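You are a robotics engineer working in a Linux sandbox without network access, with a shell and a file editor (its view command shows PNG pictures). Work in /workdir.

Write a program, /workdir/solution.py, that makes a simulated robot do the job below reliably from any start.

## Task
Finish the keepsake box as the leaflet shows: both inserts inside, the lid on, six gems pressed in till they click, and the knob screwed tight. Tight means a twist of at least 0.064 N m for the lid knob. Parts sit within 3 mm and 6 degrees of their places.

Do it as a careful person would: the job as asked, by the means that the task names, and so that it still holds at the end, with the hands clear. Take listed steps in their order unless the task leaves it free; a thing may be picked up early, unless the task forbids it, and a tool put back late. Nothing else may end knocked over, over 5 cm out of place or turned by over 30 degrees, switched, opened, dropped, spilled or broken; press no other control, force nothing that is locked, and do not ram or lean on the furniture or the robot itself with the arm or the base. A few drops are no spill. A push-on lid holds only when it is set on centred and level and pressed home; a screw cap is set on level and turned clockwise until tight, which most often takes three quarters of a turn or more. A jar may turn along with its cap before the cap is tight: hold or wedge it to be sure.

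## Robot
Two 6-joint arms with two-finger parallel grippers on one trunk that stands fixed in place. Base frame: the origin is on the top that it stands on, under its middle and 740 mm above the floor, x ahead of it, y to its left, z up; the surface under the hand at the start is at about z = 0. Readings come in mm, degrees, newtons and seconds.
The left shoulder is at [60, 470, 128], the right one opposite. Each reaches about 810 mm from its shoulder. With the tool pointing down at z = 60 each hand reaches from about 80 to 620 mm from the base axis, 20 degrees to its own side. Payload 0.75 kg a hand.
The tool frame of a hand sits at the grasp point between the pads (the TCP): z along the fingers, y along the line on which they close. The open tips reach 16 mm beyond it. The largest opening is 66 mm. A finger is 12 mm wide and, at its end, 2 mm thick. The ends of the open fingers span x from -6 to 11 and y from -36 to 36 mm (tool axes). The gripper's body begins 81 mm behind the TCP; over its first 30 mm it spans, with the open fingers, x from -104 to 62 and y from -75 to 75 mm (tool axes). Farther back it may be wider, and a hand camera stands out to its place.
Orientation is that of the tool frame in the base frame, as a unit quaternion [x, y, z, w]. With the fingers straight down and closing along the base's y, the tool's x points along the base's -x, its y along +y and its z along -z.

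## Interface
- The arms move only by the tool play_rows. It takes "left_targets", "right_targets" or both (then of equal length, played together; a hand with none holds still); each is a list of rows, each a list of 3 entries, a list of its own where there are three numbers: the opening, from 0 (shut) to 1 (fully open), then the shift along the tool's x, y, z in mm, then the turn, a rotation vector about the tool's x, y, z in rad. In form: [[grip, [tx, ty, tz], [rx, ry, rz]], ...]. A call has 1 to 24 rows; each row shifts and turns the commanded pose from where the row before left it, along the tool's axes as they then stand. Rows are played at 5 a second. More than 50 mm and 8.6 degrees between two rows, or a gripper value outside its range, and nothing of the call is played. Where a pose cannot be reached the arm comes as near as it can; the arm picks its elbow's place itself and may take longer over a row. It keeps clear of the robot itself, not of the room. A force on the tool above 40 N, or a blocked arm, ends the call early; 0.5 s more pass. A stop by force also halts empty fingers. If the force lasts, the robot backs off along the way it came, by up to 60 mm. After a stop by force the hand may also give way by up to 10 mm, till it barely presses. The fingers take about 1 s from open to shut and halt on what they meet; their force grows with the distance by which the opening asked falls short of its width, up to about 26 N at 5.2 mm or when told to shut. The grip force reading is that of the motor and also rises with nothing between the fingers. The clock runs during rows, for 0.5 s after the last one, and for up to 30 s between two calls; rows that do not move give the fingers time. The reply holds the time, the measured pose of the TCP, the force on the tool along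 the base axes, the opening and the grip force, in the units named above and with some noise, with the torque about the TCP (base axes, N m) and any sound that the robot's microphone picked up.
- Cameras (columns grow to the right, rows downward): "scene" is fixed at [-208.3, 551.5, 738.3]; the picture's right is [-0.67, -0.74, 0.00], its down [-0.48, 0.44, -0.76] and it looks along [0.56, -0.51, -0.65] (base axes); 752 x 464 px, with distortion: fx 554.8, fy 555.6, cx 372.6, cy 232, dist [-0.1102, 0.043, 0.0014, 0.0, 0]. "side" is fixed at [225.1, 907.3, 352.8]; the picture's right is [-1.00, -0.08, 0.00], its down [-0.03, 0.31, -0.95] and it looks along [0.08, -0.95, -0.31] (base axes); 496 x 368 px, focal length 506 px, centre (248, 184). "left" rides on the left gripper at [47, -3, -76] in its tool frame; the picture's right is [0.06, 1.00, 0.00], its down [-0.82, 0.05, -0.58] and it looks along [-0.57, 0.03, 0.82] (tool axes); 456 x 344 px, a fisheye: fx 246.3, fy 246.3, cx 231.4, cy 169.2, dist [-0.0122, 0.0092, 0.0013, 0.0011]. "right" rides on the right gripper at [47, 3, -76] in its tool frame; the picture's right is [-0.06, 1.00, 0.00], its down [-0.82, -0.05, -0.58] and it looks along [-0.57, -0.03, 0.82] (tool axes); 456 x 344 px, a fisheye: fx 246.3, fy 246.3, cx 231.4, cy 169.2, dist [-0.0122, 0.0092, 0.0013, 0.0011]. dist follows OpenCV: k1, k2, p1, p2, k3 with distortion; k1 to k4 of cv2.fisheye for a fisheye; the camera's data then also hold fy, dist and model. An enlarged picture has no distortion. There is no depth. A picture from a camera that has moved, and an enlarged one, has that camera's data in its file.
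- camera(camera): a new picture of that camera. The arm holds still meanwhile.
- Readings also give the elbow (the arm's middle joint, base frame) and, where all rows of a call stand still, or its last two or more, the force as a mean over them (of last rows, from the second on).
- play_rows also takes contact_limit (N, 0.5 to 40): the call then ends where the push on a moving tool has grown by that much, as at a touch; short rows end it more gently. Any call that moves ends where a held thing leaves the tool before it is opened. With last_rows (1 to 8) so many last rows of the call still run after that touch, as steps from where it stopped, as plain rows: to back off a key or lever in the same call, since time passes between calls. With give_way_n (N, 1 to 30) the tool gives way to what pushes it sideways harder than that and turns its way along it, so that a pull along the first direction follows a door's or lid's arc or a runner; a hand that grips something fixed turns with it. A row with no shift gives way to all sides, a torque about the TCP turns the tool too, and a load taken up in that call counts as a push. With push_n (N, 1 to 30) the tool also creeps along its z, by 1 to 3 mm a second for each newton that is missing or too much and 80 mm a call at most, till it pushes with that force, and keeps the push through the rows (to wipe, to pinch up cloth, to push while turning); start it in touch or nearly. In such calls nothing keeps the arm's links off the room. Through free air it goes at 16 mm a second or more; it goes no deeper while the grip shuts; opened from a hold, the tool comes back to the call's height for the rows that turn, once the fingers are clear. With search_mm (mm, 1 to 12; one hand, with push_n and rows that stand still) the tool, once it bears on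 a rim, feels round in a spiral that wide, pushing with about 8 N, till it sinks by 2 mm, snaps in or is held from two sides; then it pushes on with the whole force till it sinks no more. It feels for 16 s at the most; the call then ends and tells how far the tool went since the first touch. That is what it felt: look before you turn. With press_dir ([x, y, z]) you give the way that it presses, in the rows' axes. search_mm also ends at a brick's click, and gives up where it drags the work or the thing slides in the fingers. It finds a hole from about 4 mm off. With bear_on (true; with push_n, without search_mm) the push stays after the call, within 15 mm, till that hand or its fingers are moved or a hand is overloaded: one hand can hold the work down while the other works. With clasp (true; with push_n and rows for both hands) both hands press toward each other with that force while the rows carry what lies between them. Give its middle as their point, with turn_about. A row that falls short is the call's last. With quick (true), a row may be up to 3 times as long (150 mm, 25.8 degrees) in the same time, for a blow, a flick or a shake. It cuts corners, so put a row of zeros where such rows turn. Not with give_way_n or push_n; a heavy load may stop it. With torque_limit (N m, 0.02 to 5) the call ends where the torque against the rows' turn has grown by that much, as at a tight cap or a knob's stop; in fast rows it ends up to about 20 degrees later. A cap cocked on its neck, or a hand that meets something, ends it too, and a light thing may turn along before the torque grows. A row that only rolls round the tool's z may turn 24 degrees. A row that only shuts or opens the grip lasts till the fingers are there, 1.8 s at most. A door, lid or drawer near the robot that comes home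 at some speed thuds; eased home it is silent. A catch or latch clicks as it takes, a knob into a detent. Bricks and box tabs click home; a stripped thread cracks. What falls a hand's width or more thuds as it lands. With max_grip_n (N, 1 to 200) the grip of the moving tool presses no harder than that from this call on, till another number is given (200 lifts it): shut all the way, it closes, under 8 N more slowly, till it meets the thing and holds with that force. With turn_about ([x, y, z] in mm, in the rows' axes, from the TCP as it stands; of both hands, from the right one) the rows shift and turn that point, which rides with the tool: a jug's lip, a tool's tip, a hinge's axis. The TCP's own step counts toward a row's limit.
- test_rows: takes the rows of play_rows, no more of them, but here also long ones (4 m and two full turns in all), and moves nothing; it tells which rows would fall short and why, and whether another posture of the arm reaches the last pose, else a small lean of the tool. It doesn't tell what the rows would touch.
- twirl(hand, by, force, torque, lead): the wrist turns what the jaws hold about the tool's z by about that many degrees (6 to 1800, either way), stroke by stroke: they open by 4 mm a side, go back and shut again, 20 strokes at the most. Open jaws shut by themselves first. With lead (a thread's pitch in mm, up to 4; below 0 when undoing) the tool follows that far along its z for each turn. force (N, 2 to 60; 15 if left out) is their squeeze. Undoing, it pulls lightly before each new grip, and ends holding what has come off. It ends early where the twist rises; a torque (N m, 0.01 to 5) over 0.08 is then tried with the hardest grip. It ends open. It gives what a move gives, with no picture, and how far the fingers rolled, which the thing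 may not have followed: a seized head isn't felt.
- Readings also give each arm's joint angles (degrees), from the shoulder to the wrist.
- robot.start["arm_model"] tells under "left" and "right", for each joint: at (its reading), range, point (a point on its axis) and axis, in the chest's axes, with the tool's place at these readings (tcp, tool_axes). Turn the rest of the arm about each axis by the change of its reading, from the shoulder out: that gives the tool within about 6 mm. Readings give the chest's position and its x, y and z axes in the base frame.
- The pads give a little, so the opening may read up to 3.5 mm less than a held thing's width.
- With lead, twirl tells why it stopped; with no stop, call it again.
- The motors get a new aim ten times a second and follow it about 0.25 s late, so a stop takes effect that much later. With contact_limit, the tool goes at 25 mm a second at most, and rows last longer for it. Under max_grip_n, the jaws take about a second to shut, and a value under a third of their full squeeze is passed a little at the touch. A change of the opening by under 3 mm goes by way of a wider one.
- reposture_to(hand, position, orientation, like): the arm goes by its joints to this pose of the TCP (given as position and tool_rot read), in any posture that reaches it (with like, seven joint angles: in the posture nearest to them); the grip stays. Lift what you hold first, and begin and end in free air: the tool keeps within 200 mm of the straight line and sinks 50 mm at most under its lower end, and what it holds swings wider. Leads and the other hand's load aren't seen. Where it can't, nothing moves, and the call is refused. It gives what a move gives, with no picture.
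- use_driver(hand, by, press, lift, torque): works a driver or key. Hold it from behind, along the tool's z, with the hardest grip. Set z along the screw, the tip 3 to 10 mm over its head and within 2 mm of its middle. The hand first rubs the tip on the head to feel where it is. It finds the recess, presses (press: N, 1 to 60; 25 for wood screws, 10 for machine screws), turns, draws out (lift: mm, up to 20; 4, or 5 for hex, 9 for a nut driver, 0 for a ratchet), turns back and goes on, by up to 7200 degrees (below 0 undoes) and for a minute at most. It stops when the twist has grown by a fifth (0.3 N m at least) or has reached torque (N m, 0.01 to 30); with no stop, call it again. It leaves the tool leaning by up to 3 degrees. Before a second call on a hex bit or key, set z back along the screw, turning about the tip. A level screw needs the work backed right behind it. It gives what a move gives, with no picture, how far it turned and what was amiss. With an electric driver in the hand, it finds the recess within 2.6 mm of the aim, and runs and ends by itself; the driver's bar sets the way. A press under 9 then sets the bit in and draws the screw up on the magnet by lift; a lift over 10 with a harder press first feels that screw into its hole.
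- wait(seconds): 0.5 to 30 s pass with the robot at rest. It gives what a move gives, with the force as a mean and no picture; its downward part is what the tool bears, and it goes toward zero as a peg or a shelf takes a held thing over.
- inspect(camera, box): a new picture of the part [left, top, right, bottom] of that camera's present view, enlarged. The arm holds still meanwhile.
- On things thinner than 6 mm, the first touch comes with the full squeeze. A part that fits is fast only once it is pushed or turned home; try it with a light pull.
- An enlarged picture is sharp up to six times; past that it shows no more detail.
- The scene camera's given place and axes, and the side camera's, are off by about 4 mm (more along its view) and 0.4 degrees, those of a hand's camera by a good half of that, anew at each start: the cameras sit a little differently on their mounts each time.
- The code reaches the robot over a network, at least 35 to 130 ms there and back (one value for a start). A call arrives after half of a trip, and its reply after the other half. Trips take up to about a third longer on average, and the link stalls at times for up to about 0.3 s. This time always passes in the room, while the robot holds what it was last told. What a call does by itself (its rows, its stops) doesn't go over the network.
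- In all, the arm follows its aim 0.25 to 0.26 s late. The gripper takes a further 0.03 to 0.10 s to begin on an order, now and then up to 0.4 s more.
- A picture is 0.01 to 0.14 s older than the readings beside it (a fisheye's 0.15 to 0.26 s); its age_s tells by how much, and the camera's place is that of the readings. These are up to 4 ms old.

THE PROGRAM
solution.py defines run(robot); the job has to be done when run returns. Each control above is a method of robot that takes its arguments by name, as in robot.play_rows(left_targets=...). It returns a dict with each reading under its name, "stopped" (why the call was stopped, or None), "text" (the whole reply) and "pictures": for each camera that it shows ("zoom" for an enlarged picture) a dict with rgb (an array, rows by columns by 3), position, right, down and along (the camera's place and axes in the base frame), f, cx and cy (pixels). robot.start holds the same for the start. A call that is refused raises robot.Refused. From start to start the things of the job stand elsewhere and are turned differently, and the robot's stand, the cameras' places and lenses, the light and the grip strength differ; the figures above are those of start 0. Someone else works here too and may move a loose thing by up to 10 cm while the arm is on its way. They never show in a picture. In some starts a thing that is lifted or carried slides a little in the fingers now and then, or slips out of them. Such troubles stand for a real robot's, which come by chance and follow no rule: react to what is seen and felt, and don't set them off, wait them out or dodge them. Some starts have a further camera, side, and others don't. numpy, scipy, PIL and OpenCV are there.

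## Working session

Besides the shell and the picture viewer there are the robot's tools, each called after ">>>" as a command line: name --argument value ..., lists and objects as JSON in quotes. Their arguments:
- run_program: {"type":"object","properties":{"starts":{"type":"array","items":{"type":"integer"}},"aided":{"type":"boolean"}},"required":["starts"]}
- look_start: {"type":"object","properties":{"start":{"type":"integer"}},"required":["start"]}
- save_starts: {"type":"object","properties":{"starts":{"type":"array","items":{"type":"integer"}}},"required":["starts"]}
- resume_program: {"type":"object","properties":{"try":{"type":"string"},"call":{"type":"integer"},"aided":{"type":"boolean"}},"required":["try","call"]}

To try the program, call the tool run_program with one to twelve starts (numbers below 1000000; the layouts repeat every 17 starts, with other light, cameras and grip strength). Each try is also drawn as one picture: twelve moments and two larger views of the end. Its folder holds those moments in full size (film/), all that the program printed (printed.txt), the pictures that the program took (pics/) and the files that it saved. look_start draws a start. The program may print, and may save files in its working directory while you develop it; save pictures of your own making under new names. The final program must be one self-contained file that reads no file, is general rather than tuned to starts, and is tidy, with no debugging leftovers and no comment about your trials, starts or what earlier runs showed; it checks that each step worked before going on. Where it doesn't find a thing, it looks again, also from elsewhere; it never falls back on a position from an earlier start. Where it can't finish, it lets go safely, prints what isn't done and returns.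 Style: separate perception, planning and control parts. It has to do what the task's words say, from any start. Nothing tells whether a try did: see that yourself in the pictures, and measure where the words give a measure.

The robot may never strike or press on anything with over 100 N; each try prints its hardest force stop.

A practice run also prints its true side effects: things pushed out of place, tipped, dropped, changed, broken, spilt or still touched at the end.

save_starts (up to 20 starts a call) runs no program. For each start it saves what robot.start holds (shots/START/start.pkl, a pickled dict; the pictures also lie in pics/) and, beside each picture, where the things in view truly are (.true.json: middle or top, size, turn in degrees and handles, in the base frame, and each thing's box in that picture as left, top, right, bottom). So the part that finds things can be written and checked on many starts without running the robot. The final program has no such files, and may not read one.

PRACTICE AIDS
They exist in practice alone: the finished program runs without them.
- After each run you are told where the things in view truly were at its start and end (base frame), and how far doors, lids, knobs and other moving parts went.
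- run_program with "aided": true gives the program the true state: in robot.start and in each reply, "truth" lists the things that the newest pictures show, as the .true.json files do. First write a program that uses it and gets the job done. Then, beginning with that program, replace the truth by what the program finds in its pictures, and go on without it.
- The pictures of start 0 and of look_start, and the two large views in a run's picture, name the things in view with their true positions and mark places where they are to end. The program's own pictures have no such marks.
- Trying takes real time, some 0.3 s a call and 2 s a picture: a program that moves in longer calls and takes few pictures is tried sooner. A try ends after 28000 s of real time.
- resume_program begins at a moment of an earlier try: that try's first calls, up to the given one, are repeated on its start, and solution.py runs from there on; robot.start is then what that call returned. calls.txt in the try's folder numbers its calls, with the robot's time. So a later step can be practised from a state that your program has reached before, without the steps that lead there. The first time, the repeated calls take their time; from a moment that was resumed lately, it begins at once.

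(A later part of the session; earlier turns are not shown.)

```bash
cd /workdir && cat src/h_scene.py && cat dev.py
```

```text
# ======================================================================================
# Perception: what is where, and how a loose part lies
# ======================================================================================

STOCK = {"lid": 1, "ring insert": 1, "earring insert": 1, "oval gem": 2, "square gem": 2, "round gem": 2, "knob": 1,
         "spare yellow gem": 1, "spare red gem": 1}
LID_SEAT = shift(0, 0, BOX.height - LID_PLUG)
ROBOT_BODY = [(stack((ellipse(radius, radius, 8), 0), (ellipse(radius, radius, 8), height)), shift(x, y, 0))
              for radius, height, x, y in ((115, 25, 60, 470), (70, 170, 60, 470), (115, 25, 60, -470),
                                           (70, 170, 60, -470), (55, 80, 0, 0), (40, 600, 0, 0))]
# Walls may stand at the edges of the table, which lie so far from the middle of the board
WALLS = [block(x, y, (0, 900))
         for x, y in (((365, 450), (-790, 790)), ((-500, 450), (-790, -700)), ((-500, 450), (700, 790)))]
# Points in the box's long walls, in a seated insert's frame, which only an insert that stands proud covers
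BARE_WALL = np.array([(x, y, 29.0) for x in range(-45, 46, 3) for y in (-26.5, 26.5)])
FAR_LOOK, NEAR_LOOK = [4, 4, 2, 0.5, 0.5, 1], [1.5, 1.5, 1.5, 0.5, 0.5, 0.5]
GROUND = block((-900, 900), (-900, 900), (-50, 0)), np.eye(4)


class Setback(Exception):
    """A step didn't work out; things are looked for anew and it is tried again."""


def sighted(kind, views, guess, screens):
    """The best fit of a large thing that lies level, in the few views that show it best."""
    rim, middle = kind.rim(guess @ shift(0, 0, kind.high[2] - 5)), apply(guess, kind.middle)
    views = sorted(views, key=lambda view: -view.sees(rim, screens).mean() ** 2 * view.scale(middle))[:4]
    fits = [fit_outline([view], kind.shape, guess, [7, 7, 1, 0.2, 0.2, 3], screens) for view in views]
    return max(fits, key=lambda fit: fit.support + fit.weakest)


def tie(views, thing, spread, screens):
    """Puts a thing where the first view shows it and makes all cameras agree with that; tells whether all show it."""
    fits = [fit_long([view], thing.shape, thing.place, spread, screens) for view in views]
    note("tie", np.array([fit.support for fit in fits]), *[d6(fit.place, thing.place)[:3] for fit in fits])
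    if min((fit.support for fit in fits), default=0) < thing.kind.least:
        return False
    thing.place = fits[0].place
    for view, fit in zip(views, fits):
        view.camera = thing.place @ inverse(fit.place) @ view.camera
    return True


class Relief:
    """The heights, round a spot, of all that a part may come to rest on: level things given as (tops, pose)."""

    CELL = 0.5

    def __init__(self, things, spot, radius):
        self.corner, count = spot[:2] - radius, int(2 * radius / self.CELL)
        self.heights = np.zeros((count, count), np.float32)
        for tops, place in things:
            for corners, top in tops:
                cells = (apply(place, np.c_[corners, np.zeros(len(corners))])[:, :2] - self.corner) / self.CELL
                outline = cv2.convexHull(np.rint(8 * cells[:, ::-1]).astype(np.int32))
                cv2.fillConvexPoly(self.heights, outline, float(place[2, 3] + top), shift=3)

    def rest(self, kind, attitude, spot):
        """The pose, leaning out of the attitude as need be, in which a part's middle is lowest over a spot."""
        lean = np.zeros(2)
        for step in np.radians([9, 3, 1, 0.33]):
            leans = lean + step * np.mgrid[-3:4, -3:4].reshape(2, -1).T
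            turns = Rotation.from_rotvec(np.c_[leans, np.zeros(len(leans))]).as_matrix() @ attitude[:3, :3]
            points = kind.skin @ turns.transpose(0, 2, 1)
            cells = np.rint((points[..., :2] + spot - self.corner) / self.CELL).astype(int)
            heights = (self.heights[cells[..., 0], cells[..., 1]] - points[..., 2]).max(axis=1)
            best = np.argmin(heights + np.linalg.norm(leans, axis=1))
            lean = leans[best]
        return pose(turns[best], np.r_[spot, heights[best]]) @ shift(*-kind.middle)


class Scene:
    """The board, the leaflet, the work (the box, or its lid once that is on) and the loose things."""

    def __init__(self):
        self.board = self.leaflet = self.work = None
        self.fitted, self.loose, self.awkward = [], [], []

    @property
    def closed(self):
        return self.work is not None and self.work.kind.name == "lid"

    def work_screens(self):
        box = [(KINDS["box"].hull, self.work.place @ inverse(LID_SEAT))] if self.closed else []
        return [self.work.screen] + box + self.fitted_screens()

    def fitted_screens(self):
        return [(step.kind.hull, self.work.place @ step.seat) for step in self.fitted if step.kind.small]

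    def screens(self, but=None):
        """All that a hand has to keep clear of."""
        if self.work is None:
            return ROBOT_BODY
        walls = [(wall, shift(*self.board.place[:2, 3], 0)) for wall in WALLS]
        things = [thing.screen for thing in [self.leaflet, *self.loose] if thing is not but]
        return ROBOT_BODY + walls + self.work_screens() + things

    def ground(self):
        return [GROUND, (BOARD_SLAB, self.board.place)]

    def level_work(self):
        """Drops what earlier looks made of the work's height and tilt; it stands on the board."""
        foot = BOARD_TOP + self.closed * LID_SEAT[2, 3]
        self.work.place = shift(*self.work.place[:2, 3], foot) @ turn("z", yaw_of(self.work.place))

    def add(self, step):
        seat = self.work.place @ step.seat
        self.fitted.append(step)
        self.loose = [thing for thing in self.loose if np.linalg.norm((thing.place - seat)[:2, 3]) > 12]
        if step.kind.name == "lid":
            self.work = Thing(step.kind, seat)

    def rims(self):
        """What stands up from the work, and may hide some of a part that is in it or on it."""
        solids = [bezel.solids[0] for bezel in LID.fittings] if self.closed else BOX.walls
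        return [(solid, self.work.place) for solid in solids] + self.fitted_screens()

    def over_work(self, place):
        return (np.abs(apply(inverse(self.work.place), place[:3, 3])[:2]) < self.work.kind.high[:2] + 3).all()

    def seated(self, step, views, roughly):
        """Whether the views show a part in its seat, rather than absent or (unless roughly will do) caught on the rim."""
        work, kind = self.work, step.kind
        if kind.name == "lid":
            return self.lid_seated(views)
        cover = [(kind.hull, work.place @ step.seat)] * kind.small + self.fitted_screens()
        if not tie(views, work, FAR_LOOK, cover):
            raise Setback(f"the {work.kind.name} isn't where it was")
        seat, rims = work.place @ step.seat, self.rims()
        body = kind.middle + kind.size * np.mgrid[-3:4, -3:4, 1:2].reshape(3, -1).T / 12
        present = coloured(views, kind.hue, apply(seat, body)) > 0.4
        if roughly or not present:
            return present
        caught = [place for place in self.lies(kind, pose(seat[:3, :3]), seat[:3, 3])
                  if kind.small and place[2, 3] > seat[2, 3] + step.entry / 4 and tilt_of(place) < 30]
        supports = [fit_outline(views, kind.shape, place, [2, 2, 2, 2, 2, 1.5], rims).support for place in [seat] + caught]
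        note("seated", kind.name, np.array(supports), coloured(views, kind.hue, apply(seat, BARE_WALL)))
        if kind.small:
            return supports[0] > max(0.5, max(supports) - 0.17)
        return supports[0] > kind.least_clear - 0.23 and coloured(views, kind.hue, apply(seat, BARE_WALL)) < 0.12

    def lid_seated(self, views):
        """Whether the views show the lid level, with the box right under it."""
        box = self.work
        lid = Thing(KINDS["lid"], box.place @ LID_SEAT)
        if not tie(views, lid, [4, 4, 3, 2, 2, 1], []):
            return False
        box.place = lid.place @ inverse(LID_SEAT)
        fit = fit_long(views, BOX, box.place, [2, 2, 3, 0.5, 0.5, 0.5], [(LID.solids[0], lid.place)])
        note("seated lid", fit.support, fit.count, d6(fit.place, box.place), tilt_of(lid.place))
        return fit.support > 0.45 and np.linalg.norm((fit.place - box.place)[:3, 3]) < 2.3 and tilt_of(lid.place) < 4.5

    def take_in(self, views):
        """Finds everything in a survey's views. The first survey also calibrates the arms."""
        first = self.work is None
        if first:
            self.board = Thing(KINDS["board"], self.likeliest(Chart(views), "board", BOARD_TOP))
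            for millimetres, degrees in ((20, 3), (10, 2)):
                calibrate_joints(views, [self.board], millimetres, degrees)
        chart = Chart(views, self.board)
        self.leaflet = Thing(KINDS["leaflet"], self.likeliest(chart, "leaflet", 0, np.arange(-126, -53, 2)))
        chart.ignore([self.leaflet.screen])
        self.find_work(chart)
        if first:
            for millimetres, degrees in ((6, 1.5), (3, 1)):
                calibrate_joints(views, [self.board, self.work], millimetres, degrees)
        self.find_loose(chart)

    @staticmethod
    def likeliest(chart, name, foot, yaws=None):
        found = chart.search(KINDS[name], foot, 1, yaws)
        if not found or found[0][0] < 0.15:
            raise Setback(f"the {name} isn't in sight")
        return found[0][1]

    def find_work(self, chart):
        """Finds the box, or its lid; a box that a loose lid hides is taken to be under that."""
        top = BOARD_TOP + LID_SEAT[2, 3]
        kind, foot = (KINDS["lid"], top) if self.closed else (KINDS["box"], BOARD_TOP)
        guesses = [place for _, place in chart.search(kind, foot, 3)]
        if self.work:
            self.level_work()
            guesses.append(self.work.place)
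            lids = [] if self.closed else chart.search(KINDS["lid"], top, 1)
            if any(score > 0.3 and self.over_work(place) for score, place in lids):
                return
        fit = max((sighted(kind, chart.views, guess, self.fitted_screens()) for guess in guesses),
                  key=lambda fit: fit.support + fit.weakest, default=Fit(None))
        if fit.support < 0.4:
            raise Setback(f"the {kind.name} isn't in sight")
        note("work", fit.support, fit.weakest, fit.place[:3, 3], yaw_of(fit.place))
        before = -90 if self.work is None else yaw_of(self.work.place)
        yaw = before + wrapped(yaw_of(fit.place) - before, 180)
        self.work = Thing(kind, shift(*fit.place[:2, 3], foot) @ turn("z", yaw))

    def find_loose(self, chart):
        """Finds the large things and then the small ones: on the table and, if that is their turn, on the work."""
        self.loose = []
        for small in (False, True):
            wanted = {KINDS[name]: count - sum(step.kind.name == name for step in self.fitted)
                      for name, count in STOCK.items() if KINDS[name].small == small}
            others, found = [self.leaflet.screen] + [thing.screen for thing in self.loose], []
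            levels = [(BOARD_TOP / 2, self.work_screens())]
            levels += [(self.work.place[2, 3] + (LID_TOP if small else 28), self.fitted_screens())] * (small == self.closed)
            for foot, screens in levels:
                chart.ignore(others + screens)
                found += [(score, Thing(kind, place)) for kind, count in wanted.items() if count
                          for score, place in chart.search(kind, foot, count + 2)
                          if score > 0.3 and self.over_work(place) == (foot > BOARD_TOP)]
            for score, thing in sorted(found, key=lambda find: -find[0] / self.doubt(find[1])):
                if wanted[thing.kind] and all(np.linalg.norm((thing.middle - other.middle)[:2]) > 12 for other in self.loose):
                    wanted[thing.kind] -= 1
                    self.loose.append(thing)
                    note("found", thing.kind.name, float(score), thing.place[:3, 3].round())

    def doubt(self, thing):
        """A find counts for less far from the board, and where earlier ones came to nothing."""
        beyond = np.abs(apply(inverse(self.board.place), thing.middle)[:2]) - BOARD_HALF
        return 1 + (max(beyond.max(), 0) / 150) ** 2 + self.mishaps(thing) / 2

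    def mishaps(self, thing):
        """How often a part could not be made out, or taken, about where this one lies."""
        return sum(kind is thing.kind and np.linalg.norm((spot - thing.middle)[:2]) < 20 for kind, spot in self.awkward)

    def lies(self, kind, attitude, spot):
        """The different poses in which a part in about this attitude can rest on a spot or a few mm from it."""
        work, poses = self.work, []
        things = [([(BOARD_SLAB.vertices[:, :2], 0)], self.board.place), (work.shape.tops, work.place)]
        things += [(step.kind.shape.tops, work.place @ step.seat) for step in self.fitted if step.kind.small == self.closed]
        relief, levers = Relief(things, spot, np.linalg.norm(kind.size) / 2 + 8), [1, *[kind.size[0] / 2] * 3]
        for offset in [(0, 0), *ellipse(3, 3, 8)]:
            place = relief.rest(kind, attitude, spot[:2] + offset)
            if all(np.linalg.norm(difference(place, other)[2:] * levers) > 2 for other in poses):
                poses.append(place)
        return poses

    def guesses(self, part, top):
        """For each way up that a part may lie, the pose that best fits a view from above.

        Among the bezels, upside down can't be told from upright; that is left till the part has been set on the board.
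        """
        kind = part.kind
        found = [place for score, place in Chart([top]).search(kind, part.place[2, 3], 3) if score > 0.25]
        rough = min(found, key=lambda place: np.linalg.norm(place[:2, 3] - part.middle[:2]), default=None)
        if rough is None or np.linalg.norm(rough[:2, 3] - part.middle[:2]) > 30:
            raise Setback(f"the {kind.name} isn't where it was")
        if not kind.small:
            return [self.large_guess(kind, top, rough)]
        if kind.name != "knob" and coloured([top], kind.hue, apply(rough, np.c_[ellipse(24, 24, 48), [6] * 48])) > 0.22:
            raise Setback(f"what was taken for the {kind.name} is part of something larger")
        yaws = [yaw_of(rough)] if kind.period == 180 else range(0, kind.period, 30)
        ways = [(0, yaws), (180, yaws), (90, [yaws[0], yaws[0] + 180] if kind.period == 180 else range(0, 360, 30))]
        attitudes = [[turn("z", yaw) @ turn("x", roll) for yaw in yaws] for roll, yaws in ways
                     if roll != 180 or not self.over_work(rough)]
        bulge = 0.6 * (kind.pinch - kind.middle[2])
        return [self.best_lie(kind, top, [place for attitude in group for place in
                                          self.lies(kind, attitude, rough[:3, 3] - bulge * attitude[:3, 2])])
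                for group in attitudes]

    def large_guess(self, kind, top, rough):
        """The fit of a large part that rests on what is known or, if that is clearly better, lies propped or tipped."""
        rough = fit_long([top], kind.shape, rough, [7, 4, 5, 2, 2, 4], self.rims()).place
        level, spot = turn("z", yaw_of(rough)), np.r_[rough[:2, 3], BOARD_TOP]
        tilts = [turn("y", np.degrees(rise / kind.size[0])) @ turn("x", roll)
                 for roll in (0, -13, 13, -26, 26) for rise in (0, -16, 16) if roll or rise]
        tilts += [turn("x", roll) for roll in (-45, 45, -90, 90)]
        resting = self.best_lie(kind, top, self.lies(kind, level, rough[:3, 3]))
        propped = max((self.best_lie(kind, top, [kind.laid(level @ tilt, spot)]) for tilt in tilts),
                      key=lambda fit: fit.evidence)
        return propped if propped.evidence > resting.evidence + 0.12 * resting.count else resting

    def best_lie(self, kind, top, poses):
        """The best of the fits that begin at these poses. A small part keeps the height at which it rests."""
        slack, rims = 2.1 + kind.size[0] / 50, self.rims()
        fits = [fit_outline([top], kind.shape, place, [slack, slack, 2, *[leeway(place)] * 2, 12], rims) for place in poses]
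        fit, start = max(zip(fits, poses), key=lambda pair: pair[0].support)
        if kind.small:
            lower = (apply(fit.place, kind.middle) - apply(start, kind.middle))[2]
            fit.place = top.slid(fit.place, fit.place[2, 3] - lower)
        return fit


def leeway(place):
    """Degrees by which a part's tilt is in doubt: few if it lies flat on a face."""
    return 0.7 if abs(wrapped(tilt_of(place), 180)) < 1 else 4.0


def depth_leeway(kind):
    """Millimetres by which a picture may change a part's height. A small part's outline doesn't tell its distance."""
    return 0.03 if kind.small else 1.8


def side_support(kind, fit, view, screens):
    """How well a pose that was found from above also fits a view from the side."""
    doubt, shifts = leeway(fit.place), np.array([(0, 0), *ellipse(5, 5, 4)]) @ view.camera[:3, :2].T
    return best_fit([view], kind.shape, fit.place, shifts, [3, 3, 3, doubt, doubt, 3], screens).support
import glob,sys,pickle,json,os
for _f in sorted(glob.glob('/workdir/src/[a-y]_*.py')):
    exec(compile(open(_f).read(),_f,'exec'),globals())
np.set_printoptions(precision=2,suppress=True,linewidth=170)
def start(s): return pickle.load(open(f'/workdir/shots/{s}/start.pkl','rb'))
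def readpose(r,s): return pose(Rotation.from_quat(r[s+'_tool_rot']).as_matrix(),r[s+'_position'])
from mont import mont
def draw(view,shape,place,im=None,col=(0,255,0),screens=(),up=1):
    if im is None:
        im=np.ascontiguousarray(view.rgb[:,:,::-1].astype(np.uint8))
        if up!=1: im=cv2.resize(im,None,fx=up,fy=up,interpolation=cv2.INTER_CUBIC)
    eye=apply(inverse(place),view.eye)
    for pts,d,w in shape.contours(eye,5/view.scale(place[:3,3])/up):
        if not len(pts): continue
        P=apply(place,pts);keep=view.sees(P,screens)
        for u,v in (view.pixels(P)[keep]+0.5)*up-0.5:
            if 0<=u<im.shape[1]-1 and 0<=v<im.shape[0]-1: im[int(round(v)),int(round(u))]=col
    return im
S9=[23,25,26,28,30,31,33,18]
def log9(s): return pickle.load(open(f'/workdir/runs/009_start{s}/log.pkl','rb'))
def picof(e): return list(e['r']['pictures'].values())[0]

def handviews(s):
    st,L=log9(s);M={side:Kinematics(st,side) for side in('left','right')};V=[]
    for e in L:
        if e.get('pic'):
            v=HandView(picof(e),M[e['side']],e['q'],e['last'][e['side']+'_grip_width']);v.tag=e['tag'];v.thing=e.get('thing');v.side=e['side'];V.append(v)
    return st,M,V,L[-1]['things']
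def load(run):
    d=glob.glob(f'/workdir/runs/{run}*')[0];st,C=pickle.load(open(d+'/log.pkl','rb'))
    for n,kw,r in C:
        if isinstance(r,dict):
            for p in r['pictures'].values(): p['rgb']=cv2.imdecode(p['rgb'],1)
    return st,C
def pics(run,ns,cols=4,w=340,gamma=.8):
    st,C=load(run);ims=[]
    for n in ns:
        while not C[n-1][2]['pictures']: n+=1
        im=np.ascontiguousarray((255*(list(C[n-1][2]['pictures'].values())[0]['rgb'][:,:,::-1]/255.)**gamma).astype(np.uint8));cv2.putText(im,str(n),(4,20),0,.7,(0,255,0),2);ims.append(im)
    mont(ims,'/workdir/v/a.png',cols,w)
def extra(r): return [l for l in r['text'].split('\n') if not l.startswith(('left_','right_','chest','time','left joints','right joints'))]
def track(st,C):
    """yield (n, side, kw, r, commanded q, read q) by integrating the rows"""
    K={s:Kinematics(st,s) for s in('left','right')};T={s:readpose(st,s) for s in K}
    for i,(n,kw,r) in enumerate(C):
        for s in K:
            if s+'_targets' in kw and isinstance(r,dict):
                for g,t,w in kw[s+'_targets']: T[s]=T[s]@pose(Rotation.from_rotvec(w).as_matrix(),t)
                q=K[s].solve(readpose(r,s),near=K[s].from_readings(r[s+'_joint angles']))
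                if r['stopped'] or 'push_n' in kw or 'out of reach' in r['text']: T[s]=readpose(r,s)
                yield i+1,s,kw,r,K[s].solve(T[s],near=q),q
S16=[40,42,43,45,48,50]
def run16(s):
    st,C=load(f'016_start{s}');OUT,cal,truths,off=pickle.load(open(f'/workdir/runs/016_start{s}/out.pkl','rb'))
    M={side:Kinematics(st,side) for side in('left','right')}
    for k,m in M.items(): m.offsets,m.mount=cal[k]
    V=[]
    for tag,n,side,q,w,t in OUT:
        v=HandView(list(C[n-1][2]['pictures'].values())[0],M[side],q,w);v.tag=tag;v.t=t;v.side=side;V.append(v)
    return st,C,M,V,truths,off
def bgr(v,g=.8): return np.ascontiguousarray((255*(v.rgb[:,:,::-1]/255.)**g).astype(np.uint8))
VERB=[0]
def note(*a):
    if VERB[0]: print('   #',*[('%.2f'%x if isinstance(x,float) else x) for x in a])
def kname(n): return {'keepsake box':'box','keepsake box lid':'lid','lid knob':'knob','keepsake box project board':'board','keepsake box leaflet':'leaflet','yellow oval gem':'spare yellow gem','red square gem':'spare red gem'}.get(n,n)
def d6(a,b): d=difference(a,b);d[3:]=np.degrees(d[3:]);return d
class Run:
    """logged run with per-look state: r.view(n), r.scene(n), r.truth(n), r.looks(by)"""
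    def __init__(s,name):
        s.dir=sorted(glob.glob(f'/workdir/runs/{name}*'))[0];s.st,s.C=pickle.load(open(s.dir+'/log.pkl','rb'));s.S=pickle.load(open(s.dir+'/state.pkl','rb'));s.name=s.dir.split('/')[-1];s.M={}
    def looks(s,by): return [n for n,e in s.S.items() if e['by']==by]
    def view(s,n):
        e=s.S[n]
        if e['by']=='survey':
            later=[x for k,x in s.S.items() if k>n and x['side']==e['side'] and x['work']];c=later[0] if later else e
        else: c=e
        key=(e['side'],c['offsets'].tobytes())
        if key not in s.M: m=s.M[key]=Kinematics(s.st,e['side']);m.offsets,m.mount=c['offsets'],c['mount']
        p=list(s.C[n-1][2]['pictures'].values())[0]
        return HandView({**p,'rgb':cv2.imdecode(p['rgb'],1)},s.M[key],e['q'],e['width'])
    def scene(s,n):
        e=s.S[n];sc=Scene()
        if e['work']:
            sc.work=Thing(KINDS[e['work'][0]],e['work'][1].copy());sc.board=Thing(KINDS['board'],e['board']);sc.leaflet=Thing(KINDS['leaflet'],e['leaflet'])
        sc.fitted=[x for x in STEPS if x.label in e['fitted']];sc.loose=[Thing(KINDS[k],p.copy()) for k,p in e['loose']];return sc
    def truth(s,n,name=None): return [t for t in s.C[n-1][2].get('truth',[]) if name is None or kname(t['name'])==name]
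    def notes(s,a,b):
        for l in open(s.dir+'/notes.txt'):
            if a<=int(l.split()[0])<=b: print(' '.join(l.split())[:150])
    def show(s,ns,cols=4,w=340):
        ims=[]
        for n in ns:
            while n not in s.S: n+=1
            im=bgr(s.view(n));cv2.putText(im,str(n),(4,20),0,.7,(0,255,0),2);ims.append(im)
        mont(ims,'/workdir/v/a.png',cols,w)
def runs(prefix): return [Run(d.split('/')[-1]) for d in sorted(glob.glob(f'/workdir/runs/{prefix}*')) if os.path.exists(d+'/state.pkl')]
class FakeArm:
    def __init__(s,r,n,side):
        e=[x for k,x in r.S.items() if k<=n and x['side']==side][-1];s.side=side;s.model=Kinematics(r.st,side);s.model.offsets,s.model.mount=e['offsets'],e['mount'];s.q=s.aim=e['q'];s.parked=False;s.load=None;s.barred=[]
FakeArm.joints=Arm.joints
def arms_at(r,n): return [FakeArm(r,n,s) for s in('left','right')]
```

```bash
cd /workdir && cat src/d_view.py && cat src/b_kin.py | head -60
```

```text
# ======================================================================================
# Perception: cameras, and fitting a part's outline to the edges in pictures
# ======================================================================================

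class View:
    """A picture together with its lens and the best known pose of its camera."""

    def __init__(self, picture, camera=None):
        self.rgb = picture["rgb"].astype(np.float32)
        self.size = np.array(self.rgb.shape[1::-1])
        self.camera = given_camera(picture) if camera is None else camera
        self.focal = np.array([picture["f"], picture.get("fy", picture["f"])])
        self.centre = np.array([picture["cx"], picture["cy"]]) - 0.5
        self.lens, self.dist = picture.get("model"), np.array(picture.get("dist", [0.0] * 5), float)
        self.screens = []

    @property
    def eye(self):
        return self.camera[:3, 3]

    def pixels(self, points):
        local = apply(inverse(self.camera), np.atleast_2d(points))
        k = self.dist
        if self.lens == "fisheye":
            radius = np.maximum(np.hypot(local[:, 0], local[:, 1]), 1e-9)
            angle = np.arctan2(radius, local[:, 2])
            flat = local[:, :2] * (angle * np.polyval([k[3], k[2], k[1], k[0], 1], angle ** 2) / radius)[:, None]
        else:
            flat = local[:, :2] / np.maximum(local[:, 2:], 1e-3)
            if self.lens:
                x, y = flat.T
                r2 = np.minimum(x * x + y * y, 3.0)
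                flat = flat * np.polyval([k[4], k[1], k[0], 1], r2)[:, None] + np.c_[
                    2 * k[2] * x * y + k[3] * (r2 + 2 * x * x), k[2] * (r2 + 2 * y * y) + 2 * k[3] * x * y]
        return flat * self.focal + self.centre

    def rays(self, pixels):
        flat = ((np.atleast_2d(pixels) - self.centre) / self.focal).reshape(-1, 1, 2)
        if self.lens == "fisheye":
            flat = cv2.fisheye.undistortPoints(flat, np.eye(3), self.dist[:4])
        elif self.lens:
            flat = cv2.undistortPoints(flat, np.eye(3), self.dist)
        return unit(np.c_[flat.reshape(-1, 2), np.ones(len(flat))]) @ self.camera[:3, :3].T

    def slid(self, place, height):
        """The pose moved along the line of sight to a height."""
        sight = place[:3, 3] - self.eye
        return shift(*(sight * (height - place[2, 3]) / sight[2])) @ place

    def scale(self, point):
        """Pixels per mm at a point."""
        return self.focal[0] / np.linalg.norm(point - self.eye)

    def shows(self, pixels, margin=0):
        return ((pixels >= margin) & (pixels <= self.size - 1 - margin)).all(axis=-1)

    def sees(self, points, screens=()):
        """Which points lie in the picture and behind none of the screens, given as (solid, pose)."""
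        seen = self.shows(self.pixels(points), 3)
        for solid, place in [*self.screens, *screens]:
            back = inverse(place)
            seen &= ~solid.crossed(apply(back, self.eye), apply(back, points), grow=0.6)
        return seen

    def colours(self, pixels):
        pixels = pixels.astype(np.float32)
        return cv2.remap(self.rgb, pixels[..., 0], pixels[..., 1], cv2.INTER_LINEAR, borderMode=cv2.BORDER_REPLICATE)


def given_camera(picture):
    axes = np.column_stack([picture["right"], picture["down"], picture["along"]])
    return pose(Rotation.from_matrix(axes).as_matrix(), picture["position"])


class Solid:
    """A convex piece of a part or of the hand."""

    def __init__(self, vertices):
        hull = ConvexHull(vertices)
        self.vertices = np.asarray(vertices, float)[hull.vertices]
        self.planes = np.unique(hull.equations.round(5), axis=0)
        self.middle = self.vertices.mean(axis=0)

    def outline(self, eye, spacing):
        """Points on the silhouette seen from the eye, with its direction (clockwise in a picture)."""
        along = unit(self.middle - eye)
        right = unit(np.cross(along, np.eye(3)[np.argmin(np.abs(along))]))
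        local = (self.vertices - eye) @ np.c_[right, np.cross(along, right), along]
        flat = local[:, :2] / np.maximum(local[:, 2:], 1.0) * np.linalg.norm(self.middle - eye)
        order = cv2.convexHull(flat.astype(np.float32), returnPoints=False).ravel()
        return along_polygon(self.vertices[order], flat[order], spacing)

    def crossed(self, eye, points, grow=0.0, beyond=False):
        """Whether the sight line to each point (or on past it) passes through this solid."""
        room = -(self.planes[:, :3] @ eye + self.planes[:, 3] - grow)
        rate = (points - eye) @ self.planes[:, :3].T
        meets = room / np.where(np.abs(rate) < 1e-9, 1e-9, rate)
        enter = np.where(rate < 0, meets, 0).max(axis=1)
        leave = np.where(rate >= 0, meets, np.inf).min(axis=1)
        return enter < (leave if beyond else np.minimum(leave, 1.0))


def along_polygon(corners, flat, spacing):
    sides = np.roll(corners, -1, axis=0) - corners
    lengths = np.maximum(np.linalg.norm(np.roll(flat, -1, axis=0) - flat, axis=1), 1e-9)
    ends = np.cumsum(lengths)
    count = max(int(ends[-1] / spacing), 12)
    marks = (np.arange(count) + 0.5) * ends[-1] / count
    side = np.searchsorted(ends, marks)
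    share = 1 - (ends[side] - marks) / lengths[side]
    return corners[side] + sides[side] * share[:, None], unit(sides[side])


def block(x, y, z):
    """A cuboid from its ranges along the three axes."""
    return Solid(np.array([(a, b, c) for a in x for b in y for c in z], float))


def tint(rgb, weights):
    """How strongly colours lean the way of the weights; it hardly changes with the light."""
    return np.log(rgb + 12.0) @ np.asarray(weights, np.float32)


class Edges:
    """The visible outline of a shape in some views, with the colours on a line across each of its points.

    slope: pixels by which each point moves outward with the pose; clarity: how clearly the shape's
    tint falls off at each offset from -reach to reach.
    """

    def __init__(self, views, shape, place, search, screens=()):
        self.reach = int(np.clip(search * max(view.scale(place[:3, 3]) for view in views), 3, 70))
        steps = np.arange(-self.reach - 4, self.reach + 5, dtype=float)
        slopes, colours, levels = [np.zeros((0, 6))], [np.zeros((0, len(steps), 3))], [np.zeros((0, len(steps)))]
        for view in views:
            spacing = max(3.0 / view.scale(place[:3, 3]), shape.spacing)
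            for points, directions, weights in shape.contours(apply(inverse(place), view.eye), spacing):
                points, directions = apply(place, points), directions @ place[:3, :3].T
                seen = view.sees(points, screens)
                if not seen.any():
                    continue
                points, pixels = points[seen], view.pixels(points[seen])
                motion = np.stack([view.pixels(points + 0.01 * axis) - pixels for axis in np.eye(3)], axis=2) / 0.01
                along = unit(np.einsum("nij,nj->ni", motion, directions[seen]))
                normals = along[:, ::-1] * [1, -1]
                slope = np.einsum("ni,nij->nj", normals, motion)
                lines = pixels[:, None] + steps[None, :, None] * normals[:, None]
                slopes.append(np.hstack([slope, np.cross(points - place[:3, 3], slope)]))
                colours.append(sum(view.colours(lines + k * along[:, None]) for k in (-1, 0, 1)) / 3)
                levels.append(tint(colours[-1], weights))
        self.slope, self.colours = np.concatenate(slopes), np.concatenate(colours)
        level = np.concatenate(levels)
        level = (level[:, :-2] + level[:, 1:-1] + level[:, 2:]) / 3
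        self.fall = level[:, 1:-5] - level[:, 5:-1]
        self.clarity = np.clip((self.fall - 0.04) / 0.10, 0, 1)

    def offsets(self):
        """For each point, the offset of the best edge near it, and that edge's clarity."""
        steps, rows = np.arange(-self.reach, self.reach + 1), np.arange(len(self.slope))
        best = np.argmax(self.fall * np.exp(-0.5 * (steps / (1.2 * self.reach)) ** 2), axis=1)
        window = self.colours[rows[:, None], best[:, None] + np.arange(1, 8)]
        contrast = window[:, :1] - window[:, -1:]
        share = ((window - window[:, -1:]) * contrast).sum(-1) / ((contrast ** 2).sum(-1) + 1.0)
        return steps[best] - 3.5 + np.clip(share, 0, 1).sum(axis=1), self.clarity[rows, best]

    def best_step(self, stiffness):
        """Tries a grid of pose changes, along the three ways in which the outline may move most."""
        root = np.linalg.cholesky(np.linalg.inv(stiffness))
        _, gains, ways = np.linalg.svd(self.slope @ root / np.sqrt(len(self.slope) / 2), full_matrices=False)
        cell = max(self.reach / 10, 1.0)
        counts = np.minimum(2.5 * gains[:3], self.reach) // cell
        grid = np.stack(np.meshgrid(*[np.arange(-n, n + 1) * cell / (g + 1e-9) for n, g in zip(counts, gains)]), -1)
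        grid = grid.reshape(-1, 3)
        steps = grid @ ways[:3] @ root.T
        strength = ndimage.maximum_filter1d(np.sqrt(np.clip(self.fall - 0.03, 0, 0.4)), 2 * int(cell / 2) + 1, axis=1)
        strength = np.pad(strength, ((0, 0), (1, 1)))
        rows = np.arange(0, len(self.slope), 1 + len(self.slope) // 400)
        places = np.clip(np.rint(self.slope[rows] @ steps.T) + self.reach + 1, 0, 2 * self.reach + 2).astype(int)
        score = strength[rows[:, None], places].mean(axis=0) * (1 - 0.015 * (grid ** 2).sum(axis=1))
        return steps[np.argmax(score)]


def edge_weights(errors, clarity, tolerance):
    """Inverse variances of edge offsets; those far beyond the tolerance count for next to nothing."""
    return clarity / (1 + (errors / tolerance) ** 2) ** 2 / (3 * tolerance ** 2)


class Fit:
    """A pose, with the share of the visible outline that lies on edges there, and how well these fix the pose.

    weakest is that share for the level direction in which it is least, so a long thing's ends count too.
    evidence counts the points on edges beyond chance, to compare poses that show more or less of the outline.
    """

    def __init__(self, place, slope=np.zeros((0, 6)), agreement=np.zeros(0), information=np.zeros((6, 6))):
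        self.place, self.count, self.information = place, len(slope), information
        self.support, self.evidence = agreement.sum() / max(self.count, 1), (agreement - 0.35).sum()
        angles = np.radians(np.arange(0, 180, 10))
        facing = (unit(slope[:, :2]) @ [np.cos(angles), np.sin(angles)]) ** 4
        self.weakest = (agreement @ facing / (facing.sum(axis=0) + 1.5)).min()


def stiffness_of(spread, axes=np.eye(3)):
    """The inverse covariance of a pose that is known to so many mm and degrees, along and about the axes."""
    both = np.kron(np.eye(2), axes[:3, :3])
    return both @ np.diag(1 / np.r_[spread[:3], np.radians(spread[3:])] ** 2) @ both.T


def fit_outline(views, shape, guess, spread, screens=(), axes=np.eye(3)):
    """Moves a shape, within about the spread of the guess, till its outline lies on the edges in the views."""
    stiffness, search = stiffness_of(spread, axes), 2.5 * max(spread[:3])
    edges = Edges(views, shape, guess, search, screens)
    if len(edges.slope) < 12:
        return Fit(guess)
    place, settled = nudged(guess, edges.best_step(stiffness)), 0
    search = min(search / 3, 2 + search / 8)
    while settled < 3:
        edges = Edges(views, shape, place, search, screens)
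        offset, clarity = edges.offsets()
        step, drift = np.zeros(6), difference(guess, place)
        for width in (0.6, 0.4, 0.3, 0.2):
            weight = edge_weights(offset - edges.slope @ step, clarity, max(width * edges.reach, 0.9))
            information = (edges.slope * weight[:, None]).T @ edges.slope
            step = np.linalg.solve(information + stiffness, edges.slope.T @ (weight * offset) + stiffness @ drift)
        place = nudged(place, step)
        settled += edges.reach <= 3
        search *= 0.65
    return Fit(place, edges.slope, clarity * np.exp(-0.5 * ((offset - edges.slope @ step) / 1.3) ** 2), information)


def best_fit(views, shape, guess, shifts, spread, screens=(), axes=np.eye(3)):
    """The best of the fits that begin at these shifts from the guess; the nearer ones are preferred."""
    fits = [fit_outline(views, shape, shift(*offset) @ guess, spread, screens, axes) for offset in shifts]
    return fits[np.argmax([fit.support + fit.weakest for fit in fits] - 0.012 * np.linalg.norm(shifts, axis=1))]


def fit_long(views, shape, guess, spread, screens=(), axes=np.eye(3)):
    """The fit of a long thing. Only its ends fix it lengthwise, so it begins at several places along that way."""
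    shifts = np.outer(np.linspace(-3.5, 3.5, 5) * spread[0], guess[:3, 0])
    return best_fit(views, shape, guess, shifts, spread, screens, axes)


class Kinematics:
    """One arm: waist, shoulder, elbow, forearm roll, wrist pitch and wrist roll, and its hand camera.

    Joint angles are those that the motors read; offsets tells by how much the true ones differ.
    """

    READINGS = [0, 1, 3, 4, 5, 6]

    def __init__(self, start, side):
        model = start["arm_model"][side]
        points = np.array(model["point"]) + np.array(start["chest position"])
        mirror = -1.0 if side == "left" else 1.0
        self.signs = np.array([mirror, 1, 1, mirror, 1, mirror])
        limits = np.array(model["range"])[self.READINGS] * self.signs[:, None]
        self.low, self.high = limits.min(axis=1), limits.max(axis=1)
        self.shoulder = points[1]
        upper, heading = points[3] - points[1], np.radians(mirror * model["at"][0])
        outward = upper[0] * np.cos(heading) + upper[1] * np.sin(heading)
        self.crook = np.degrees(np.arctan2(outward, upper[2])) - model["at"][1]
        self.upper, self.fore = np.linalg.norm(upper), np.linalg.norm(points[5] - points[3])
        self.hand = np.linalg.norm(np.array(model["tcp"]) - np.array(model["point"][5]))
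        self.offsets = np.zeros(6)
        axes = [(-0.06 * mirror, 0.9982, 0), (-0.8166, -0.0492 * mirror, -0.5751), (-0.574, -0.0343 * mirror, 0.8181)]
        self.mount = pose(Rotation.from_matrix(np.transpose(axes)).as_matrix(), (47, 2.8 * mirror, -75.6))

    def from_readings(self, angles):
        return np.array(angles)[self.READINGS] * self.signs

    def frames(self, q):
        """The frames at the waist, shoulder, elbow, forearm, wrist and TCP."""
        q = q + self.offsets
        waist = shift(*self.shoulder) @ turn("z", q[0])
        shoulder = waist @ turn("y", q[1] + self.crook - 90)
        elbow = shoulder @ shift(self.upper, 0, 0) @ turn("y", q[2] - self.crook)
        forearm = elbow @ shift(self.fore, 0, 0) @ turn("x", q[3])
        wrist = forearm @ turn("y", q[4])
        tool = wrist @ shift(self.hand, 0, 0) @ turn("y", 90) @ turn("z", q[5])
        return waist, shoulder, elbow, forearm, wrist, tool

    def tool(self, q):
        return self.frames(q)[-1]

    def jacobian(self, q, point):
        """Motion (mm, rad) of a point that rides with the tool, for one degree of each joint."""
        frames = self.frames(q)
        axes = np.array([frame[:3, k] for frame, k in zip(frames, (2, 1, 1, 0, 1, 2))])
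        arms = point - np.array([frame[:3, 3] for frame in frames])
        return np.radians(np.hstack([np.cross(axes, arms), axes])).T

    def wrist(self, tool):
        """The way from the shoulder to the wrist."""
        return tool[:3, 3] - self.hand * tool[:3, 2] - self.shoulder

    def solve(self, tool, near=None):
        """Joint angles for a tool pose (elbow up), or None if it is out of reach."""
        wrist = self.wrist(tool)
        span = np.linalg.norm(wrist)
        bend = (span ** 2 - self.upper ** 2 - self.fore ** 2) / (2 * self.upper * self.fore)
```

```bash
cd /workdir && cat src/p_job.py
```

```text
# ======================================================================================
# Control: looking, carrying and fitting
# ======================================================================================

KNOB_GRIP, KNOB_BEARING, KNOB_TWIST, KNOB_ROLL = 26.0, 12.0, 0.09, 160.0


def refit(thing, views, spread, screens=(), axes=np.eye(3)):
    """Updates a thing's pose from new views; it is a setback if the thing isn't there."""
    fit = (fit_outline if thing.kind.small else fit_long)(views, thing.shape, thing.place, spread, screens, axes)
    note("fit", thing.kind.name, fit.support, fit.weakest, fit.count, d6(fit.place, thing.place))
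    if fit.support < thing.kind.least:
        raise Setback(f"the {thing.kind.name} isn't where it was")
    thing.place = fit.place
    return fit


class Worker:
    """Both arms and what they can do. One works at a time while the other is parked."""

    def __init__(self, robot):
        self.arms = [Arm(robot, "left"), Arm(robot, "right")]
        self.scene, self.surveys = Scene(), 0

    def park(self, arm):
        if not arm.parked:
            arm.move(*route(arm, park_pose(arm.side), self.scene.screens()))
            arm.parked = True

    def go(self, arm, tool, opening=None):
        self.park(self.arms[arm is self.arms[0]])
        arm.parked = False
        if opening is not None:
            arm.opening = opening
        arm.move(*route(arm, tool, self.scene.screens(arm.load and arm.load.part)))

    def survey(self):
        """Looks over the whole table with both hands and finds everything anew."""
        views, self.surveys = [], self.surveys + 1
        for arm in self.arms:
            own = []
            for tool in survey_poses(arm.side, self.surveys - 1):
                if strain(arm, tool) is not None:
                    self.go(arm, tool, FULL_OPENING)
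                    own.append(arm.look())
            if self.scene.work is None:
                calibrate_mount(arm.model, own)
            views += own
        self.scene.take_in(views)

    def examine(self, part):
        """Finds how a loose part lies: from above and, as a small one may be upside down, from the side."""
        screens = self.scene.screens(part) + self.scene.ground()[1:]
        arm, tool = top_vantage(self.arms, part, screens, self.scene.mishaps(part) - 1)
        self.go(arm, tool, FULL_OPENING)
        fits = self.scene.guesses(part, arm.look(part.points))
        scores, sides = np.array([fit.support for fit in fits]), []
        note("examine", part.kind.name, arm.side, scores, np.array([tilt_of(fit.place) for fit in fits]))
        if scores.max() < part.kind.least_clear:
            raise Setback(f"what was taken for the {part.kind.name} is something else, or lies upside down")
        scores[0] += 0.03
        while len(fits) > 1 and len(sides) < 3 and np.diff(np.sort(scores))[-1] < (0.15 if sides else 0.3):
            part.place = fits[np.argmax(scores)].place
            vantage = side_vantage(self.arms, part, screens, sides)
            if vantage is None:
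                break
            self.go(*vantage, FULL_OPENING)
            sides.append(vantage[0].look(part.points))
            scores += [side_support(part.kind, fit, sides[-1], screens) for fit in fits]
            note("side", vantage[0].side, scores)
        part.place = fits[np.argmax(scores)].place
        note("lies", part.middle, tilt_of(part.place), yaw_of(part.place))

    def pick(self, part, arm, grasp):
        """Takes a part, checks the fingers' opening, lifts it and sees how it sits in them."""
        doubt, rims = [depth_leeway(part.kind), *[leeway(part.place)] * 2], self.scene.rims()
        self.go(arm, above(arm, part.place @ grasp.hold, 45), grasp.opening)
        views = [arm.look(part.points)]
        refit(part, views, [4, 4, *doubt, 3], rims)
        arm.poise(part.place @ grasp.hold, 20, 2.0)
        views.append(arm.look(part.points))
        refit(part, views, [1.5, 1.5, *doubt, 2], rims)
        arm.poise(part.place @ grasp.hold, 20, 1.1)
        arm.lower(part.place @ grasp.hold, free=True)
        note("lowered", d6(arm.tool, part.place @ grasp.hold))
        origin = arm.tool
        arm.grip(0, max_grip_n=200)
        note("gripped", arm.width, grasp.width)
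        if not -4.5 < arm.width - grasp.width < 3:
            arm.grip(grasp.opening)
            raise Setback(f"the fingers missed the {part.kind.name}")
        arm.load = Load(part, grasp, inverse(part.place) @ origin, origin, arm.width)
        arm.rise(40)
        self.see_hold(arm, arm.look(part.points))

    def see_hold(self, arm, view):
        """Sees how the load sits in the fingers, in which it may have slid or swung."""
        load = arm.load
        refit(load.part, [view], [2, 1, depth_leeway(load.part.kind), 1, 3, 1.5], axes=arm.tool)
        load.hold = inverse(load.part.place) @ arm.tool
        note("hold", d6(inverse(load.hold), inverse(load.grasp.hold)), arm.width)

    def set_down(self, arm, tool):
        """Lowers the load till it stands, with the tool at about this pose, and lets go."""
        self.go(arm, above(arm, tool, 30))
        arm.poise(tool, 18, 3.0)
        arm.lower(shift(0, 0, -3) @ tool)
        note("set down", d6(arm.tool, tool))
        arm.grip(arm.load.grasp.opening)
        arm.rise(45)

    def drag(self, part):
        """Draws a part that no hand can take away from what is in the way."""
        arm, touch, way = plan_drag(self.arms, part, self.scene.screens(part))
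        note("DRAG", part.kind.name, arm.side, way, touch[:3, 3])
        self.go(arm, above(arm, touch, 30), 3)
        arm.poise(touch, 18, 2.0)
        arm.lower(shift(0, 0, -5) @ touch)
        arm.draw(way, 5)
        note("drawn", d6(arm.tool, touch))
        arm.rise(45)
        part.place = shift(*(0.6 * way)) @ part.place

    def unwedge(self, part):
        """Works an insert that is wedged in the box downhill, and presses on its high end."""
        arm, touch, way = plan_unwedging(self.arms, part, self.scene)
        note("UNWEDGE", part.kind.name, arm.side, way, touch[:3, 3])
        self.go(arm, above(arm, touch, 45), 3)
        arm.poise(touch, 22, 2.0)
        arm.lower(shift(0, 0, -8) @ touch)
        arm.draw(way, 5)
        note("drawn", d6(arm.tool, touch))
        arm.press([8, 16, 22])
        arm.rise(70)

    def recover(self):
        """After a setback: a load goes back to where it came from, and the hands rise clear."""
        for arm in self.arms:
            if not arm.parked:
                arm.rise(max(100 - arm.tool[2, 3], 5))
                if arm.load:
                    self.set_down(arm, arm.load.origin)

    def withdraw(self):
        """Lets go of any load and parks both hands."""
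        for _ in range(3):
            try:
                self.recover()
                for arm in self.arms:
                    self.park(arm)
                return
            except Setback as setback:
                print(f"Clearing the hands: {setback}.")

    def install(self, step):
        """Fetches a part, by stopovers if it lies badly or far off, and sets it in its seat."""
        scene = self.scene
        parts = [part for part in scene.loose if part.kind is step.kind]
        if not parts:
            raise Setback(f"no loose {step.kind.name} is in sight")
        goal = scene.work.place @ step.seat
        distances = {part: np.linalg.norm((part.place - goal)[:2, 3]) for part in parts}
        in_the_way = [part for part in parts if step.gem and distances[part] < 16]
        part = min(in_the_way or parts, key=lambda part: (scene.mishaps(part), distances[part]))
        for _ in range(8):
            scene.awkward.append((part.kind, part.middle))
            self.examine(part)
            situation = self.arms, part, step, scene, scene.screens(part)
            plan = plan_fitting(*situation) or plan_shifting(*situation)
            if plan is None and scene.over_work(part.place):
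                return self.unwedge(part)
            if plan is None:
                self.drag(part)
                continue
            note("PLAN", step.label, plan.arm.side, plan.grasp.yaw, plan.grasp.lean, plan.final, plan.cost, plan.place[:3, 3], tilt_of(plan.place))
            seat = inverse(scene.work.place) @ plan.place
            views = [self.see_box(plan)] if plan.final and not part.kind.small else []
            self.pick(part, plan.arm, plan.grasp)
            scene.awkward.pop()
            if plan.final:
                return self.set_in(plan.arm, step, seat, views)
            self.set_down(plan.arm, plan.place @ plan.arm.load.hold)
        raise Setback(f"the {part.kind.name} won't lie so that it can be fitted")

    def entry(self, arm, step, seat, sunk=0.0):
        """The tool's pose at which its load has gone so far into its seat."""
        return self.scene.work.place @ shift(0, 0, step.entry - sunk) @ seat @ arm.load.hold

    def around(self, seat):
        return apply(self.scene.work.place @ shift(*seat[:3, 3]), [(x, y, 0) for x in (-32, 32) for y in (-20, 20)])

    def see_box(self, plan):
        """Looks at the box with the hand that will bring a large part, which would hide much of it."""
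        arm, box = plan.arm, self.scene.work
        self.scene.level_work()
        self.go(arm, box_vantage(arm, plan.place @ plan.grasp.hold, box), FULL_OPENING)
        view = arm.look(box.points)
        if refit(box, [view], FAR_LOOK).weakest < 0.25:
            raise Setback("the box isn't where it was")
        return view

    def see_work(self, arm, seat, views, spread):
        """Adds a view past the load to the others and updates the work's pose from them."""
        part, work = arm.load.part, self.scene.work
        view = arm.look(np.vstack([self.around(seat) if part.kind.small else work.points, part.points]))
        self.see_hold(arm, view)
        view.screens.append(part.screen)
        refit(work, views + [view], spread, self.scene.fitted_screens())

    def align(self, arm, step, seat, views):
        """Brings the load over its seat, looks at both, and lowers it till the two just meet."""
        if views:
            self.go(arm, above(arm, self.entry(arm, step, seat), 20))
        else:
            self.scene.level_work()
            self.go(arm, above(arm, self.entry(arm, step, seat), 30))
            self.see_work(arm, seat, [], FAR_LOOK)
        arm.poise(self.entry(arm, step, seat), 16, 1.5)
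        self.see_work(arm, seat, views, NEAR_LOOK)
        arm.poise(self.entry(arm, step, seat), 16, 0.7)
        arm.lower(self.entry(arm, step, seat))
        note("entry", d6(arm.tool, self.entry(arm, step, seat)))

    def sink(self, arm, home):
        """Lowers the load toward a pose. If it stays on a rim, it feels round for the way in."""
        if arm.lower(shift(0, 0, -2) @ home) - 2 > 3.4:
            note("down", d6(arm.tool, home))
            arm.feel_in(10)
        note("sunk", d6(arm.tool, home))
        if (arm.tool - home)[2, 3] > 4.2:
            raise Setback(f"the {arm.load.part.kind.name} doesn't go in")

    def set_in(self, arm, step, seat, views):
        """Lowers the load into its seat as far as the fingers allow, and lets go. views: earlier ones of the work."""
        name = step.kind.name
        if name.endswith("insert"):
            self.set_in_insert(arm, step, seat, views)
        else:
            self.align(arm, step, seat, views)
            home = self.entry(arm, step, seat, step.depth)
            if step.gem:
                arm.lower(shift(0, 0, -2) @ home)
                note("down", d6(arm.tool, home))
            elif name == "lid":
                self.sink(arm, home)
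                arm.press([10, 20])
            else:
                self.sink(arm, home)
                arm.screw(KNOB_ROLL, KNOB_BEARING, KNOB_TWIST)
        arm.let_go(arm.load.grasp.width + RELEASE_GAP)

    def set_in_insert(self, arm, step, seat, views):
        """An insert goes in over the low divider, well clear of the end wall, and then slides up to that wall."""
        inward, outward = (shift(mm * np.sign(seat[0, 3]), 0, 0) @ seat for mm in (-4, 3))
        self.align(arm, step, inward, views)
        self.sink(arm, self.entry(arm, step, inward, 6))
        arm.slide(self.entry(arm, step, outward, 5.5))
        arm.lower(self.entry(arm, step, outward, step.depth), free=True)
        note("down", d6(arm.tool, self.entry(arm, step, outward, step.depth)))

    def sits(self, step, roughly=False):
        """Sees from above and at a slant whether a part is in its seat."""
        scene, views = self.scene, []
        scene.level_work()
        part = Thing(step.kind, scene.work.place @ step.seat)
        for arm, tool in seat_vantages(self.arms, part, scene.work, scene.screens()):
            self.go(arm, tool, FULL_OPENING)
            views.append(arm.look(self.around(step.seat) if step.kind.small else scene.work.points))
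        return scene.seated(step, views, roughly)

    def reach_onto(self, step, hold, opening, roll=None):
        """Poises a hand over a part that is in its seat; returns the arm and the tool's pose for the hold."""
        scene, work = self.scene, self.scene.work
        scene.level_work()
        others = [scene.leaflet.screen] + scene.fitted_screens()
        arm, tool = plan_touch(self.arms, work.place @ step.seat, hold, others, roll)
        hold = inverse(work.place) @ tool
        self.go(arm, above(arm, tool, 35), opening)
        cover = [(step.kind.hull, work.place @ step.seat)] + scene.fitted_screens()
        refit(work, [arm.look(self.around(step.seat))], FAR_LOOK, cover)
        arm.poise(work.place @ hold, 20, 1.1)
        return arm, work.place @ hold

    @property
    def clicks(self):
        return sum(arm.clicks for arm in self.arms)

    def press_gem(self, step):
        """Presses on a gem with the shut fingertips, harder and harder till it clicks."""
        clicks = self.clicks
        arm, touch = self.reach_onto(step, shift(0, 0, step.kind.high[2]) @ FINGERTIPS_DOWN, 3)
        arm.lower(shift(0, 0, -3) @ touch)
        arm.press([6, 12, 20, 28], lambda: self.clicks > clicks)
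        note("tip press", d6(arm.tool, touch), self.clicks - clicks)
        arm.rise(35)

    def tighten(self, step):
        """Screws the knob down, with a new grip for each stroke, till it withstands the twist."""
        grasp = Grasp(step.kind, 0, 0, higher=2.5)
        for _ in range(6):
            arm, tool = self.reach_onto(step, grasp.hold, grasp.opening, -KNOB_ROLL)
            arm.lower(tool, free=True)
            note("at knob", d6(arm.tool, tool))
            arm.grip(0, max_grip_n=KNOB_GRIP)
            gripped = abs(arm.width - grasp.width) < 4
            note("gripped", arm.width, grasp.width)
            tight = gripped and arm.screw(KNOB_ROLL, KNOB_BEARING, KNOB_TWIST)
            note("stroke", arm.q[5], tight, d6(arm.tool, tool)[:3], arm.width)
            arm.grip(grasp.opening)
            arm.rise(40)
            if tight:
                return
            if not gripped:
                raise Setback("the fingers missed the knob")
        raise Setback("the knob doesn't get tight")


# ======================================================================================
# The job
# ======================================================================================

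ATTEMPTS = 7


def carry_out(worker, step, again=False):
    """Does one step, or sees to it again; after a setback it looks round and tries anew. Tells whether it is done."""
    scene, clicks = worker.scene, worker.clicks
    if again:
        scene.fitted.remove(step)
    for attempt in range(ATTEMPTS):
        try:
            if attempt or scene.work is None:
                worker.recover()
                worker.survey()
            if not ((attempt or again) and worker.sits(step)):
                again = False
                worker.install(step)
                if worker.clicks <= clicks and not worker.sits(step, roughly=step.gem):
                    raise Setback(f"the {step.kind.name} isn't in its seat")
            if step.gem and worker.clicks <= clicks:
                worker.press_gem(step)
                if worker.clicks <= clicks and not again:
                    raise Setback("the gem doesn't click")
            if step.kind.name == "knob":
                worker.tighten(step)
            scene.add(step)
            return True
        except Setback as setback:
            print(f"Fitting {step.label}: {setback}.")
            note("SETBACK", step.label, setback)
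    return False


def mend_gems(worker):
    """If a gem was heard to pop out, goes over them all till as many have clicked as were fitted."""
    gems = [step for step in worker.scene.fitted if step.gem]
    for step in gems:
        if worker.clicks < len(gems):
            carry_out(worker, step, again=True)


def run(robot):
    worker = Worker(robot)
    for step in STEPS:
        if not carry_out(worker, step) and not step.kind.small:
            break
        if step in STEPS[-2:]:
            mend_gems(worker)
    worker.withdraw()
    undone = [step.label for step in STEPS if step not in worker.scene.fitted]
    if worker.clicks < sum(step.gem for step in worker.scene.fitted):
        undone.append("a gem that popped out again")
    print("Not done: " + ", ".join(undone) + "." if undone else "The keepsake box is finished.")
```

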